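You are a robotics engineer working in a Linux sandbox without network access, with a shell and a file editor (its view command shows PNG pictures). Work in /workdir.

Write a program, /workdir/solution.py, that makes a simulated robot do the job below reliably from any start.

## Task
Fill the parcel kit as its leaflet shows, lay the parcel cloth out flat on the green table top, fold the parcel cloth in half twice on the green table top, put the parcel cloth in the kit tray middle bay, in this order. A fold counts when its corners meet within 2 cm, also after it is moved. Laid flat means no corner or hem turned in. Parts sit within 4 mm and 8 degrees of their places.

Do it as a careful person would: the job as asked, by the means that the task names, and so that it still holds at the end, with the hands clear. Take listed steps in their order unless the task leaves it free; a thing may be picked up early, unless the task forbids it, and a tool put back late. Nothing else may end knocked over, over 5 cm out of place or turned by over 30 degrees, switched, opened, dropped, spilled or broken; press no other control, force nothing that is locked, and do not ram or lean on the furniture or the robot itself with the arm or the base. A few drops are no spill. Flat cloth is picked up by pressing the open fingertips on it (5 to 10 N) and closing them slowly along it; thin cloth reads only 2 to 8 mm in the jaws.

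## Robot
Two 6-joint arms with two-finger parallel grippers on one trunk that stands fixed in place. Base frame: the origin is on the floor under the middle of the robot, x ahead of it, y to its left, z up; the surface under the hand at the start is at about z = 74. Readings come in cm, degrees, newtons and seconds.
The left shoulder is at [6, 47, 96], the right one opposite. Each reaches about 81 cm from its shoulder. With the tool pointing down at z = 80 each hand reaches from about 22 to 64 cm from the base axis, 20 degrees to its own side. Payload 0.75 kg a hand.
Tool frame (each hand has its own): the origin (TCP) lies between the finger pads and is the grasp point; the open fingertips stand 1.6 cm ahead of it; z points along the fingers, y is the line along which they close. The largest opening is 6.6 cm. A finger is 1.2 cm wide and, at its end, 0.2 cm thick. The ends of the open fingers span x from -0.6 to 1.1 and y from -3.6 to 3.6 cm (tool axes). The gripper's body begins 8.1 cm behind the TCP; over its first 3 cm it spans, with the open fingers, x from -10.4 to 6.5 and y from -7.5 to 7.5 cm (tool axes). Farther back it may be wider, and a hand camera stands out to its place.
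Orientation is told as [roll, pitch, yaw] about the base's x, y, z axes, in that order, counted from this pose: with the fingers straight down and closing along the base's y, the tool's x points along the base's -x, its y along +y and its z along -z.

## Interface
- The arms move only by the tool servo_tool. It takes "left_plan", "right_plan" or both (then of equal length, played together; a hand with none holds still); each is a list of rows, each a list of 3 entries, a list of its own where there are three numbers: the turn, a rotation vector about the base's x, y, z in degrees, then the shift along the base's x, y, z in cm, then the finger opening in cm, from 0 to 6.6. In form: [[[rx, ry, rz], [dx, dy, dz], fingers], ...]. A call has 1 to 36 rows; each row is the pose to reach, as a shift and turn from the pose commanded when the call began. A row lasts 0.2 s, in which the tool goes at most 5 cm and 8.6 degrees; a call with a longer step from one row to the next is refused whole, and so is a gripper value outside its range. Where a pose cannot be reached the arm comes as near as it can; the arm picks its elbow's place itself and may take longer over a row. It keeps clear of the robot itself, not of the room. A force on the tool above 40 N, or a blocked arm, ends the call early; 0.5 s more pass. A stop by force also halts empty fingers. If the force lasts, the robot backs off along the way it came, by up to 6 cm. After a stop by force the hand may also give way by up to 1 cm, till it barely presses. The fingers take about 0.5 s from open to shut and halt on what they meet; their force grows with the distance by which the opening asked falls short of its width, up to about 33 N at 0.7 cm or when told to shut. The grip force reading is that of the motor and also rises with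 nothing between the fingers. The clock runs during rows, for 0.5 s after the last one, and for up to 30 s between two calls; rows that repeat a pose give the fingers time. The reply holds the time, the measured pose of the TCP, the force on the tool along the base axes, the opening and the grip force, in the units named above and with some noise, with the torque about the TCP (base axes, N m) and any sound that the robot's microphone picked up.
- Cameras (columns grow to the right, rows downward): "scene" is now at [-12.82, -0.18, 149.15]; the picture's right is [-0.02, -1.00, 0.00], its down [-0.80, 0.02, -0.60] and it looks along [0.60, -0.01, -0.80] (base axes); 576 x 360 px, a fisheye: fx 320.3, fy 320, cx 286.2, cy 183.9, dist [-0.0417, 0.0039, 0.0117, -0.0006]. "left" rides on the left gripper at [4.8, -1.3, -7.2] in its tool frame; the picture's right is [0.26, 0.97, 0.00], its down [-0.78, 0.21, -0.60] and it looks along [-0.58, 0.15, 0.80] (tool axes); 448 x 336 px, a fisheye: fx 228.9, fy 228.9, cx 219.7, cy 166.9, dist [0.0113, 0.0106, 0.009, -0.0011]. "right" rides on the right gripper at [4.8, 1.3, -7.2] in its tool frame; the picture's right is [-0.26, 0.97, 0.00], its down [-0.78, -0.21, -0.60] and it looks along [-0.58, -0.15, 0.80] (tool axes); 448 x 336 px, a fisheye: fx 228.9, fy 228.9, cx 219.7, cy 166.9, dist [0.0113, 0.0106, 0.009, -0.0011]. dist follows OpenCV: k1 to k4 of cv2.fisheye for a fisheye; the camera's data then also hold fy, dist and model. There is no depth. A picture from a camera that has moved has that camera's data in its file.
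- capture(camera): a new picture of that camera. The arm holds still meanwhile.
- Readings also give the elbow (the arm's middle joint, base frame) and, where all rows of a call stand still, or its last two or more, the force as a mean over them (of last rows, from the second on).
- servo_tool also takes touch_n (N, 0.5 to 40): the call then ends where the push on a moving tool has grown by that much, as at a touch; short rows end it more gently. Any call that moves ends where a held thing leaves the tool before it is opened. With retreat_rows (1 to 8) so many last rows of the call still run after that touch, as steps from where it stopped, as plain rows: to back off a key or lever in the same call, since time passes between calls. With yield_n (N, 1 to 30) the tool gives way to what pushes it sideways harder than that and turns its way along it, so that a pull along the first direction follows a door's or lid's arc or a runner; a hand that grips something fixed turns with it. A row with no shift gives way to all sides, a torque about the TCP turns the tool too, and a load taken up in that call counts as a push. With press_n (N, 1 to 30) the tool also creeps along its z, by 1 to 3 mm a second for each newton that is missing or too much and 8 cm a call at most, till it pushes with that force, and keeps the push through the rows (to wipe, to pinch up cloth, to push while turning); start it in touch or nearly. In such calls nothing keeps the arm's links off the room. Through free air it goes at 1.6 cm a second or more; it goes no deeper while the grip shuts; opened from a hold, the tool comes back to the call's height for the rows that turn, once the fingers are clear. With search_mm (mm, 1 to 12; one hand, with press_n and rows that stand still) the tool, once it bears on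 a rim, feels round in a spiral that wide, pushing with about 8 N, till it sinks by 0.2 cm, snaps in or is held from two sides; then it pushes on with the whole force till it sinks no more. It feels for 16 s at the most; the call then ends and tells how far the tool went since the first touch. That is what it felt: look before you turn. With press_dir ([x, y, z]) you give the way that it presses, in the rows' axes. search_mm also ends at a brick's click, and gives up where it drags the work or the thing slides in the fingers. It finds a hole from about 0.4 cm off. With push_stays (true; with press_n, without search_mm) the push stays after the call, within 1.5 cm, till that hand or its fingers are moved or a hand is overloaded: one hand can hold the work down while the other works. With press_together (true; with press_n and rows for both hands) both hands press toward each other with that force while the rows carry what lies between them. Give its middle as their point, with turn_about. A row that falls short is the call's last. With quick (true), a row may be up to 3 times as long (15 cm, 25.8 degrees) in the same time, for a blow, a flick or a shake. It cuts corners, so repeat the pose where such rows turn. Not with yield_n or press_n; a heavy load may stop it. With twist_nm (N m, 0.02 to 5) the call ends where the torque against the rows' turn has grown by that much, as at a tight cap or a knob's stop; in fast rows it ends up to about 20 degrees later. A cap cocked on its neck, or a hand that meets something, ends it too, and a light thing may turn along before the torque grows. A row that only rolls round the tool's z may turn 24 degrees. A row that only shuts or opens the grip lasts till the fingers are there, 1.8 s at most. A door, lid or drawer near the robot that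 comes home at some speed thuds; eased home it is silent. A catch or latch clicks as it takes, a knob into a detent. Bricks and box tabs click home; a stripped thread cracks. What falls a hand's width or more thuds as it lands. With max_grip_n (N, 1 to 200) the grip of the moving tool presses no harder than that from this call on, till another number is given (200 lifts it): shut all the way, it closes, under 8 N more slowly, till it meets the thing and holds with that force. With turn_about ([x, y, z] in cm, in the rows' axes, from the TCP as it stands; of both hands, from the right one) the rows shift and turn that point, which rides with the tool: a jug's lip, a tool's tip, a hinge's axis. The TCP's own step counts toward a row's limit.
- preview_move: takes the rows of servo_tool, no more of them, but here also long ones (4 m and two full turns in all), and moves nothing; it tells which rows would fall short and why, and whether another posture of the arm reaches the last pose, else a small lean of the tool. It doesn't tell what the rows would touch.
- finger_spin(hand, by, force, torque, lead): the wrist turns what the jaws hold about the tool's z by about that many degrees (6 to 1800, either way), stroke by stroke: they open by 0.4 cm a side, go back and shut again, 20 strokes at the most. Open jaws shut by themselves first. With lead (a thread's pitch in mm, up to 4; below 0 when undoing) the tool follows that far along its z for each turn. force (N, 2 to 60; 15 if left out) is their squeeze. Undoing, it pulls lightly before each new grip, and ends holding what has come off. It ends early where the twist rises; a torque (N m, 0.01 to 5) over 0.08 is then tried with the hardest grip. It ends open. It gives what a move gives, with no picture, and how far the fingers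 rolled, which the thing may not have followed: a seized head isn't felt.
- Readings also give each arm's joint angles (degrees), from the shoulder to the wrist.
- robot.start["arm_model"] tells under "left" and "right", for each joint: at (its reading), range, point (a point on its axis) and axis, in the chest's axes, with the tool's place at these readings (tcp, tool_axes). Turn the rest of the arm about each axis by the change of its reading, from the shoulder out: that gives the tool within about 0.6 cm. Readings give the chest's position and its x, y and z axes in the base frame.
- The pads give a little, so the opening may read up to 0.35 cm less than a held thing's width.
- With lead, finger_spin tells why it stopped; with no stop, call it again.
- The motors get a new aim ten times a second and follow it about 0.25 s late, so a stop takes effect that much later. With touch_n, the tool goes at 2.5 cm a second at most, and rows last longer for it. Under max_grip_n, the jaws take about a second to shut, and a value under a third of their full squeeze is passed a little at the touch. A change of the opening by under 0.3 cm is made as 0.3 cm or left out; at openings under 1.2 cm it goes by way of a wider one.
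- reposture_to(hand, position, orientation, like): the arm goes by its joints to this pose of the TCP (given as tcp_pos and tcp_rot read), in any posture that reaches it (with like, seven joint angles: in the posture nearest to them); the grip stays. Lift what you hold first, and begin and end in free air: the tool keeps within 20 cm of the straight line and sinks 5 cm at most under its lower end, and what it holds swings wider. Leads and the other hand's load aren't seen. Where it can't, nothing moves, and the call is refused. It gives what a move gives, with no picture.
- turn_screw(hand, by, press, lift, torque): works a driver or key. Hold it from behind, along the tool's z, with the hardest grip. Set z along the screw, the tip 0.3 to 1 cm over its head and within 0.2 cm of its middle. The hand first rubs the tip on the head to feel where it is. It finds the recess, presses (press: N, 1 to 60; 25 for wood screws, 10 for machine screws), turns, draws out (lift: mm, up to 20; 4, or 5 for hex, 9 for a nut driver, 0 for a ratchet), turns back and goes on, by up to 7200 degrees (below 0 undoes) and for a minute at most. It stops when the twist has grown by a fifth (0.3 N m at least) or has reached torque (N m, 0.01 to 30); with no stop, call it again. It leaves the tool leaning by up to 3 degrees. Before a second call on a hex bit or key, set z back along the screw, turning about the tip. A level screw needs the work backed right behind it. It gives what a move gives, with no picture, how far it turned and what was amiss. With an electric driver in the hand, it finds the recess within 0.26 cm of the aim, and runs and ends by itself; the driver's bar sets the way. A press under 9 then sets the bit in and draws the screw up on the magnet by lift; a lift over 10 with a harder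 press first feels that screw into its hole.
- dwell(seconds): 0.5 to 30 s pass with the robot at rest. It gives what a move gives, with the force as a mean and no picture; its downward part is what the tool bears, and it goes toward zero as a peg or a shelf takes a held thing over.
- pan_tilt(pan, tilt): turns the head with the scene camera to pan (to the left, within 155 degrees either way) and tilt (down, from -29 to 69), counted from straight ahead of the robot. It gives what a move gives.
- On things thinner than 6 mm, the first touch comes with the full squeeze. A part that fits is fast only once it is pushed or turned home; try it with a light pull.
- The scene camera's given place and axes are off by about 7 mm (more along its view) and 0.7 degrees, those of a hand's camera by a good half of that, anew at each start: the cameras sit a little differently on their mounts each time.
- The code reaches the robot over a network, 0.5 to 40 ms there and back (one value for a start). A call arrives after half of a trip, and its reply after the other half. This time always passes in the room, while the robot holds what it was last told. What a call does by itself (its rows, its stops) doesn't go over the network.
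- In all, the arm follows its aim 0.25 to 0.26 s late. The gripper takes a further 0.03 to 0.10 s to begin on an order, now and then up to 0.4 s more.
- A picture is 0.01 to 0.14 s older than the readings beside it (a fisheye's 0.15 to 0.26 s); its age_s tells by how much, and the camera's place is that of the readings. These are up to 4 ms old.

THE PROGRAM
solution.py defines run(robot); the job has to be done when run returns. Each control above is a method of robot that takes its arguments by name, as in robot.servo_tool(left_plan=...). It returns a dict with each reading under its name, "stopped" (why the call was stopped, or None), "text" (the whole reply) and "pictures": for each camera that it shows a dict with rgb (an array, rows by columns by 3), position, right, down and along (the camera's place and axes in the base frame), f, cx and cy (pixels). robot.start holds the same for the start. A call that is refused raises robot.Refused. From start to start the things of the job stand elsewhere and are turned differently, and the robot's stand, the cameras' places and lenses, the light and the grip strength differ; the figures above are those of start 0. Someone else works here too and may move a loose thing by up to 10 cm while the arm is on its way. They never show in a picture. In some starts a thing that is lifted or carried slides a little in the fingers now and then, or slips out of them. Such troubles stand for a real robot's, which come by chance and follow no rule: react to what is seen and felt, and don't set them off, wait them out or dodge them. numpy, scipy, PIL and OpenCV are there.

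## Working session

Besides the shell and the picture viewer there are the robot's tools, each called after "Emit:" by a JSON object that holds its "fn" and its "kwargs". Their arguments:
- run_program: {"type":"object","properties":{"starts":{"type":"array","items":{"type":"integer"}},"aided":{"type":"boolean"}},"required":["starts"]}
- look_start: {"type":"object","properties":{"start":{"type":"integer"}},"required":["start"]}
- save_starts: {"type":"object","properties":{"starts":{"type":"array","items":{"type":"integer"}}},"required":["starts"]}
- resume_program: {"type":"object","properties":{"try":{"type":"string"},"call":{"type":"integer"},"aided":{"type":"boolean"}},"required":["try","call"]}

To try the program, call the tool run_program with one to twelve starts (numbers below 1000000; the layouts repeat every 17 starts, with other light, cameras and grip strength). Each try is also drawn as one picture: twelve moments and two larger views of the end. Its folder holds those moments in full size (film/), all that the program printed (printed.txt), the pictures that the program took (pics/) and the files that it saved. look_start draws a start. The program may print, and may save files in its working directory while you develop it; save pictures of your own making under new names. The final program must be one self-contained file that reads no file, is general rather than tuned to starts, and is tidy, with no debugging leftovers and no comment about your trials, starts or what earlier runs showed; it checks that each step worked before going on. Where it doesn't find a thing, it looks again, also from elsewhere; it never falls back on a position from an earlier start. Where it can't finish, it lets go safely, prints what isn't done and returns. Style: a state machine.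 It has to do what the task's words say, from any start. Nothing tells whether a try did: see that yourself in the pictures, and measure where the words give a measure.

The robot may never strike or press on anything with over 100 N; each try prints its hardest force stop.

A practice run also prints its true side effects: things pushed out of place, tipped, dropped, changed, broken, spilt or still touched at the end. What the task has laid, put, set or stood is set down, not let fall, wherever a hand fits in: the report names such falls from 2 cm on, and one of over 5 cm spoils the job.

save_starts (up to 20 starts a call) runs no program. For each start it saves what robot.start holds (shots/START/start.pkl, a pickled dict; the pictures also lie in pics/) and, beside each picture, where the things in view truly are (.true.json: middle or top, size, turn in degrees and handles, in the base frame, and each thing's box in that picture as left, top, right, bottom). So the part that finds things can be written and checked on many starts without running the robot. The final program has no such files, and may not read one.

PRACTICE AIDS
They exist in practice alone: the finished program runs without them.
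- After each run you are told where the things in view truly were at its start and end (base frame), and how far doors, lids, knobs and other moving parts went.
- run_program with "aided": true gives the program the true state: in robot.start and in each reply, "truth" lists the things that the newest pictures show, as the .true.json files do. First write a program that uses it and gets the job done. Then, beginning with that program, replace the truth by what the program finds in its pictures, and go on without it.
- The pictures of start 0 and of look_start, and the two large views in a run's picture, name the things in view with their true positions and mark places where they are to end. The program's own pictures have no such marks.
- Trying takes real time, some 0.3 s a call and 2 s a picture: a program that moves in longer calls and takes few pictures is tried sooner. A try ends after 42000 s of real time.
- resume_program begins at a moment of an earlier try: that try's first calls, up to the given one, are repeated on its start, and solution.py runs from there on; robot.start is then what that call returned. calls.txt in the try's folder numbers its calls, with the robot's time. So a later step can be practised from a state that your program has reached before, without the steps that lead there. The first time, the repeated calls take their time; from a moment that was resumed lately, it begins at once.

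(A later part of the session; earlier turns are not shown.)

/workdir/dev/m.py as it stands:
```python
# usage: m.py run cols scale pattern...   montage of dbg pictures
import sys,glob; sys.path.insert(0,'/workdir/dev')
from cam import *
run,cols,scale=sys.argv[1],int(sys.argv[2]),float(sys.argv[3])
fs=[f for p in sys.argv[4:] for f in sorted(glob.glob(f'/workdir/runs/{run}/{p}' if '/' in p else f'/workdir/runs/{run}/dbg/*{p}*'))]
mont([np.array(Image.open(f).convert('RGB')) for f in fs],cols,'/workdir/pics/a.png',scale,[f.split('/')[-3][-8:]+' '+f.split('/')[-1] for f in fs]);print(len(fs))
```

Emit:
{"fn": "resume_program", "kwargs": {"try": "010_start0", "call": 77, "aided": true}}

```text
start 0: the program ran to its end; ended at 467 s after 128 calls; force stops 0; side effects: pk black on the floor; pk pink on the floor; pk wax0 on the floor; picture: runs/013_start0/film.png
truly, at the start (base frame, cm): black foam block middle [31.9, 47.0, 76.0], turned 25.0 degrees; pink foam block middle [37.4, 27.6, 76.0], turned -78.0 degrees; thread reel middle [31.7, 17.3, 77.1], turned -95.0 degrees; gum bottle middle [49.0, -13.1, 77.9], turned -147.0 degrees; gum bottle middle [25.4, 0.3, 77.9], turned 121.0 degrees; thread reel middle [44.3, 42.9, 77.1], turned 8.0 degrees; candle middle [20.9, 21.1, 78.2], turned -86.0 degrees; wax stick middle [23.5, 11.9, 74.8], turned -105.0 degrees; parcel seal middle [37.6, 17.2, 78.2], turned 145.0 degrees; wax stick middle [32.1, -0.3, 74.8], turned -114.0 degrees; candle middle [42.1, -8.7, 78.2], turned -118.0 degrees; parcel cloth middle [46.1, 7.1, 75.7], its own corners [[35.1, 14.5, 74.1], [46.9, 14.5, 74.1], [61.2, 4.0, 74.1], [42.1, -6.3, 74.1]], 32% lying open; green table top top [47.0, 0.0, 74.0], turned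 -90.0 degrees; kit tray middle bay top [34.0, -33.0, 74.4], turned -90.0 degrees; parcel kit leaflet middle [62.2, 37.2, 87.3], turned -89.0 degrees; kit tray middle [34.0, -33.0, 75.5], turned -90.0 degrees
truly, at the end (base frame, cm): thread reel middle [49.6, 29.6, 75.7], turned -46.0 degrees; gum bottle middle [33.9, -92.3, 75.6], turned -154.0 degrees; gum bottle middle [24.0, -90.8, 77.9], turned -29.0 degrees; thread reel middle [44.3, 42.9, 77.1], turned 8.0 degrees; candle middle [29.3, 75.3, 75.0], turned 146.0 degrees; parcel seal middle [19.4, 83.9, 75.2], turned -94.0 degrees; wax stick middle [24.3, -102.2, 74.8], turned 61.0 degrees; candle middle [24.6, -98.9, 75.0], turned -141.0 degrees; parcel cloth middle [36.4, 6.0, 74.6], its own corners [[28.3, 23.2, 74.3], [27.2, 19.6, 74.6], [27.8, -11.3, 74.8], [29.9, -11.2, 74.5]], 46% lying open; kit tray middle bay top [34.0, -33.0, 74.4], turned -90.0 degrees; kit tray middle [34.0, -33.0, 75.5], turned -90.0 degrees; parcel kit leaflet middle [62.2, 37.2, 87.3], turned -89.0 degrees
fold2: no plan for f2
```

```bash
cd /workdir; grep -v 'SHOT\|STATE' runs/013_start0/log.txt | sed 's/np.float64//g' | cut -c1-400; grep 'SHOT.*after\|SHOT f1' runs/013_start0/log.txt | cut -c1-200 | uniq -f3
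```

```text
[77 196] resumed (0.05 /workdir/runs/010_start0/keep/ck0077.pkl)
[77 196] V {'rel': 0, 'f1': 0, 'f2': 0, 'st': 0, 'seed': 0, 'o1': {'open': 5.5, 'x': 44, 'y': 4.5}, 'trials': [[0, {'open': 6.4}], [0, {'open': 6.4, 'F': 14}], [0, {'open': 4.5, 'twice': 1}], [0, {'open': 5, 'across': 4, 'F': 9}], [10, {'open': 5, 'across': 2.5}], [8, {'open': 6.4, 'F': 3}], [7, {'open': 6.4, 'grip': 6}], [9, {'open': 6.4, 'pitch': -25, 'inset': 0.9}]], 'o2': {'open': 6.0, 'least'
[78 196] plan f1 1.16 ((P(33.45 25.83 75.60|x 89.4|z 0.000 0.000 -1.000) P(33.05 -11.88 75.60|x -90.6|z 0.000 0.000 -1.000)) (P(44.00 23.35 76.30|x 90.0|z 0.000 0.000 -1.000) P(43.92 -14.04 76.21|x -90.3|z 0.054 -0.201 -0.978)))
[87 213] TRIAL f1-pinch0 {'open': 5.5, 'x': 44, 'y': 4.5} z,F,tilt ((0.18 11.10 [-0.36 -0.27]) (0.20 11.40 [ 0.12 -0.33])) shut (0.56 0.23) LIFTED (0.26 0.23) moved ((2.80 1.00 -0.20) (-2.90 0.20 0.00) (-2.70 0.10 0.00) (1.70 -0.40 -0.70)) 16:20:24
[96 224] RESULT f1 d01 1.4 d32 2.0 d03 41.5 d12 41.3 max 42.4 outline ((31.90 26.00) (46.20 24.90) (44.30 -16.20) (30.70 -15.50)) top 76.70 open 0.52
[104 241] TRIAL t0 {'open': 6.4} z,F,tilt ((0.30 13.70 [0.2  0.19]) (0.24 14.80 [-0.05  0.07])) shut (0.40 0.99) LIFTED (0.36 0.96) moved ((4.00 0.10 -0.10) (3.20 0.10 -0.20) (1.20 0.50 0.10) (2.30 0.30 0.30)) 16:23:15
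[116 268] TRIAL t1 {'open': 6.4, 'F': 14} z,F,tilt ((0.28 15.90 [0.31 0.18]) (0.23 17.50 [-0.15  0.13])) shut (0.56 0.69) LIFTED (0.36 0.46) moved ((3.20 0.20 0.20) (3.60 0.60 0.00) (1.80 -0.40 -0.20) (3.50 -0.50 0.00)) 16:28:08
[128 294] TRIAL t2 {'open': 4.5, 'twice': 1} z,F,tilt ((0.30 11.70 [0.35 0.21]) (0.24 15.40 [-0.26  0.01])) shut (0.79 0.89) LIFTED (0.23 0.23) moved ((1.90 0.20 -0.10) (0.40 0.60 0.30) (0.70 0.10 0.10) (2.10 -0.70 -0.20)) 16:35:40
[135 307] TRIAL t2b {'open': 4.5, 'twice': 1} z,F,tilt ((0.30 11.60 [0.14 0.21]) (0.28 12.80 [-0.29  0.21])) shut (0.36 0.89) LIFTED (0.36 0.36) moved ((1.50 -0.20 0.20) (1.80 0.20 0.00) (1.70 -0.70 -0.20) (1.80 0.00 0.00)) 16:38:04
[146 330] TRIAL t3 {'open': 5, 'across': 4, 'F': 9} z,F,tilt ((0.09 7.60 [ 0.05 -0.2 ])) shut (0.30) LIFTED (0.30) moved ((2.40 0.90 2.60) (1.90 1.50 1.50) (0.60 1.80 0.00) (0.50 2.40 0.00)) 16:42:01
[150 337] learn: outlier left [-0.04  0.13 -0.02  0.49  0.25 -0.84]
[160 366] TRIAL t4 {'open': 5, 'across': 2.5} z,F,tilt ((0.18 13.70 [0.31 0.13]) (0.12 10.70 [-0.28  0.09])) shut (0.26 0.26) LIFTED (0.26 0.26) moved ((-1.50 -0.40 -0.10) (-1.50 -1.50 0.10) (-1.90 1.50 0.00) (-2.00 0.80 0.20)) 16:47:27
[165 373] route: tight -0.60 [2.53 1.3 ] P(34.18 16.87 78.46|x -92.5|z 0.044 0.002 -0.999) P(30.32 17.07 78.60|x 3.9|z 0.000 0.000 -1.000)
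[174 400] TRIAL t5 {'open': 6.4, 'F': 3} z,F,tilt ((0.28 10.30 [-0.22  0.48]) (0.24 9.00 [0.16 0.18])) shut (0.13 0.40) LIFTED (0.13 0.23) moved ((-1.50 -3.40 0.30) (-0.70 -1.60 -0.10) (-1.70 4.10 -0.40) (-1.70 2.60 -0.10)) 16:52:11
[187 422] TRIAL t6 {'open': 6.4, 'grip': 6} z,F,tilt ((0.25 11.90 [0.02 0.26]) (0.27 9.70 [0.27 0.14])) shut (0.82 0.89) LIFTED (0.26 0.33) moved ((-1.20 -4.40 0.00) (-1.20 -3.50 -0.10) (-0.70 3.00 0.70) (-1.20 4.90 0.50)) 16:58:18
[199 454] TRIAL t7 {'open': 6.4, 'pitch': -25, 'inset': 0.9} z,F,tilt ((0.14 12.90 [-0.11  0.05]) (0.18 9.50 [0.15 0.11])) shut (0.66 0.33) LIFTED (0.30 0.33) moved ((-2.60 -5.30 0.00) (-1.10 -2.60 0.10) (-3.50 5.90 0.60) (-4.00 4.50 -0.10)) 17:06:01
[205 467] plan f2 inf None
[205 467] plan? right ((1.70 0.20 0.20 1.50 0.70 0.20 0.10 0.10 0.10 0.10))
[205 467] plan? left ((0.10 0.10 0.10 0.00 0.00 0.10 0.10 0.20 0.60 0.70))
[205 467] RETRY no plan for f2
[205 467] END Mon Dec 28 17:09:00 2026
[81 199] SHOT f1-above ((19.10 27.70 74.80) (47.90 27.30 74.10) (47.50 -14.40 74.10) (18.50 -12.60 74.80)) open 0.98 top 75.30 d01 28.8 d32 29.1 d03 40.3 d12 41.7 w 5.45 5.48 tips [33.3 26.1 80.9] [ 3
[87 213] SHOT f1-pinch0 ((21.90 28.70 74.60) (45.00 27.40 74.10) (44.80 -14.40 74.10) (20.20 -13.00 74.10)) open 0.84 top 77.60 d01 23.2 d32 24.7 d03 41.8 d12 41.8 w 0.26 0.23 tips [33.5 26.1 76. ] [ 
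[89 216] SHOT f1-hang ((30.20 26.20 75.80) (30.50 25.00 75.90) (26.60 -15.90 75.80) (27.20 -14.90 74.10)) open 0.15 top 89.30 d01 1.2 d32 2.1 d03 41.3 d12 41.1 w 0.26 0.23 tips
[92 220] SHOT f1-over ((32.20 26.20 74.70) (32.80 25.10 74.30) (32.50 -16.40 74.50) (30.70 -15.50 74.10)) open 0.51 top 76.40 d01 1.3 d32 2.0 d03 41.7 d12 41.5 w 0.26 0.23 tips [44.  23.5 74.9] [ 44. 
[96 224] SHOT f1-free ((31.90 26.00 74.80) (32.70 24.90 74.50) (32.50 -16.40 74.50) (30.70 -15.50 74.10)) open 0.52 top 76.70 d01 1.4 d32 2.0 d03 41.5 d12 41.3 w 2.05 2.01 tips [44.1 23.6 81.7] [ 44. 
[109 254] SHOT t0-after ((32.10 25.50 74.80) (32.00 24.30 74.10) (30.90 -15.70 74.60) (30.30 -14.80 74.60)) open 0.49 top 76.10 d01 1.4 d32 1.1 d03 40.4 d12 40.0 w 6.60 6.57 tips [39.1 24.  77.2]
[121 281] SHOT t1-after ((32.20 25.60 74.80) (32.50 24.70 74.30) (29.10 -15.20 74.60) (30.40 -14.80 74.50)) open 0.48 top 75.60 d01 1.1 d32 1.4 d03 40.5 d12 40.1 w 6.60 6.60 tips [39.1 24.2 76.8]
[140 314] SHOT t2-after ((33.00 25.40 74.90) (32.30 25.10 74.60) (29.00 -15.00 74.90) (31.50 -15.10 74.30)) open 0.47 top 76.40 d01 0.8 d32 2.6 d03 40.5 d12 40.3 w 4.72 4.69 tips [39.4 24.  77.1]
[151 337] SHOT t3-after ((34.40 27.10 74.20) (33.30 26.60 74.30) (29.60 -13.50 74.90) (32.00 -13.00 74.30)) open 0.47 top 76.50 d01 1.2 d32 2.5 d03 40.2 d12 40.3 w 5.18 4.69 tips [38.8 23.2 77.1]
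[165 373] SHOT t4-after ((30.30 26.60 74.20) (28.90 25.00 74.60) (30.90 -13.30 74.90) (33.10 -13.30 74.30)) open 0.48 top 76.50 d01 2.2 d32 2.3 d03 40.0 d12 38.3 w 5.21 5.25 tips [34.2 16.6 76.9]
[179 408] SHOT t5-after ((29.90 27.30 74.60) (29.30 27.50 74.60) (31.40 -13.70 74.70) (32.70 -12.50 74.30)) open 0.50 top 75.80 d01 0.6 d32 1.8 d03 39.9 d12 41.2 w 6.60 6.57 tips [30.8 17.  77.1]
[192 439] SHOT t6-after ((29.40 25.60 74.40) (27.90 20.50 74.50) (29.50 -12.20 74.70) (32.00 -11.20 74.60)) open 0.47 top 76.60 d01 5.3 d32 2.7 d03 36.9 d12 32.7 w 6.60 6.60 tips [30.9 20.5 77. ]
[204 467] SHOT t7-after ((27.80 23.40 74.30) (26.70 19.80 74.60) (27.60 -11.10 74.80) (29.70 -11.00 74.50)) open 0.46 top 77.00 d01 3.8 d32 2.1 d03 34.4 d12 30.9 w 6.60 6.60 tips [30.5 16.7 77.2]
```

```bash
cd /workdir
python3 dev/m.py 013_start0 4 0.9 'f1-pinch0' 'f1-over' 'f1-free' 't0_' 't0-after' 't1_' 't3_' 't4_' 't6_'
```

```text
16
```

```bash
cd /workdir && wc -l src/*.py dev/*.py && ls runs | tail -40
```

```text
   324 src/a_base.py
   537 src/b_vision.py
    58 src/c_calib.py
   285 src/d_rig.py
   233 src/e_find.py
   450 src/f_kit.py
   142 src/g_cloth.py
   111 src/z_job.py
     8 dev/build.py
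    27 dev/cal1.py
    32 dev/cal2.py
     6 dev/cal2g.py
    34 dev/cal3.py
    32 dev/cal4.py
    27 dev/cam.py
    30 dev/carve.py
    31 dev/col.py
    16 dev/cv.py
    31 dev/d1.py
    71 dev/dbg.py
   101 dev/e1.py
   154 dev/e2.py
   160 dev/e3.py
   226 dev/e4.py
    38 dev/fake.py
    90 dev/fit0.py
    24 dev/kin.py
  2140 dev/lib.py
     6 dev/m.py
    20 dev/t1.py
     6 dev/t10.py
    47 dev/t11.py
     9 dev/t12.py
    14 dev/t13.py
    12 dev/t14.py
    12 dev/t15.py
    10 dev/t2.py
    40 dev/t3.py
    19 dev/t4.py
    21 dev/t5.py
    15 dev/t6.py
    13 dev/t7.py
    32 dev/t8.py
    19 dev/t9.py
  5713 total
002_start0
003_start0
003_start10
003_start7
004_start0
005_start0
006_start0
007_start0
008_start0
008_start1
008_start2
009_start0
009_start1
009_start13
009_start15
009_start2
009_start3
009_start4
009_start5
009_start6
009_start8
010_start0
010_start1
010_start10
010_start13
010_start15
010_start16
010_start2
010_start3
010_start4
010_start5
010_start6
010_start8
011_start0
012_start3
013_start0
```

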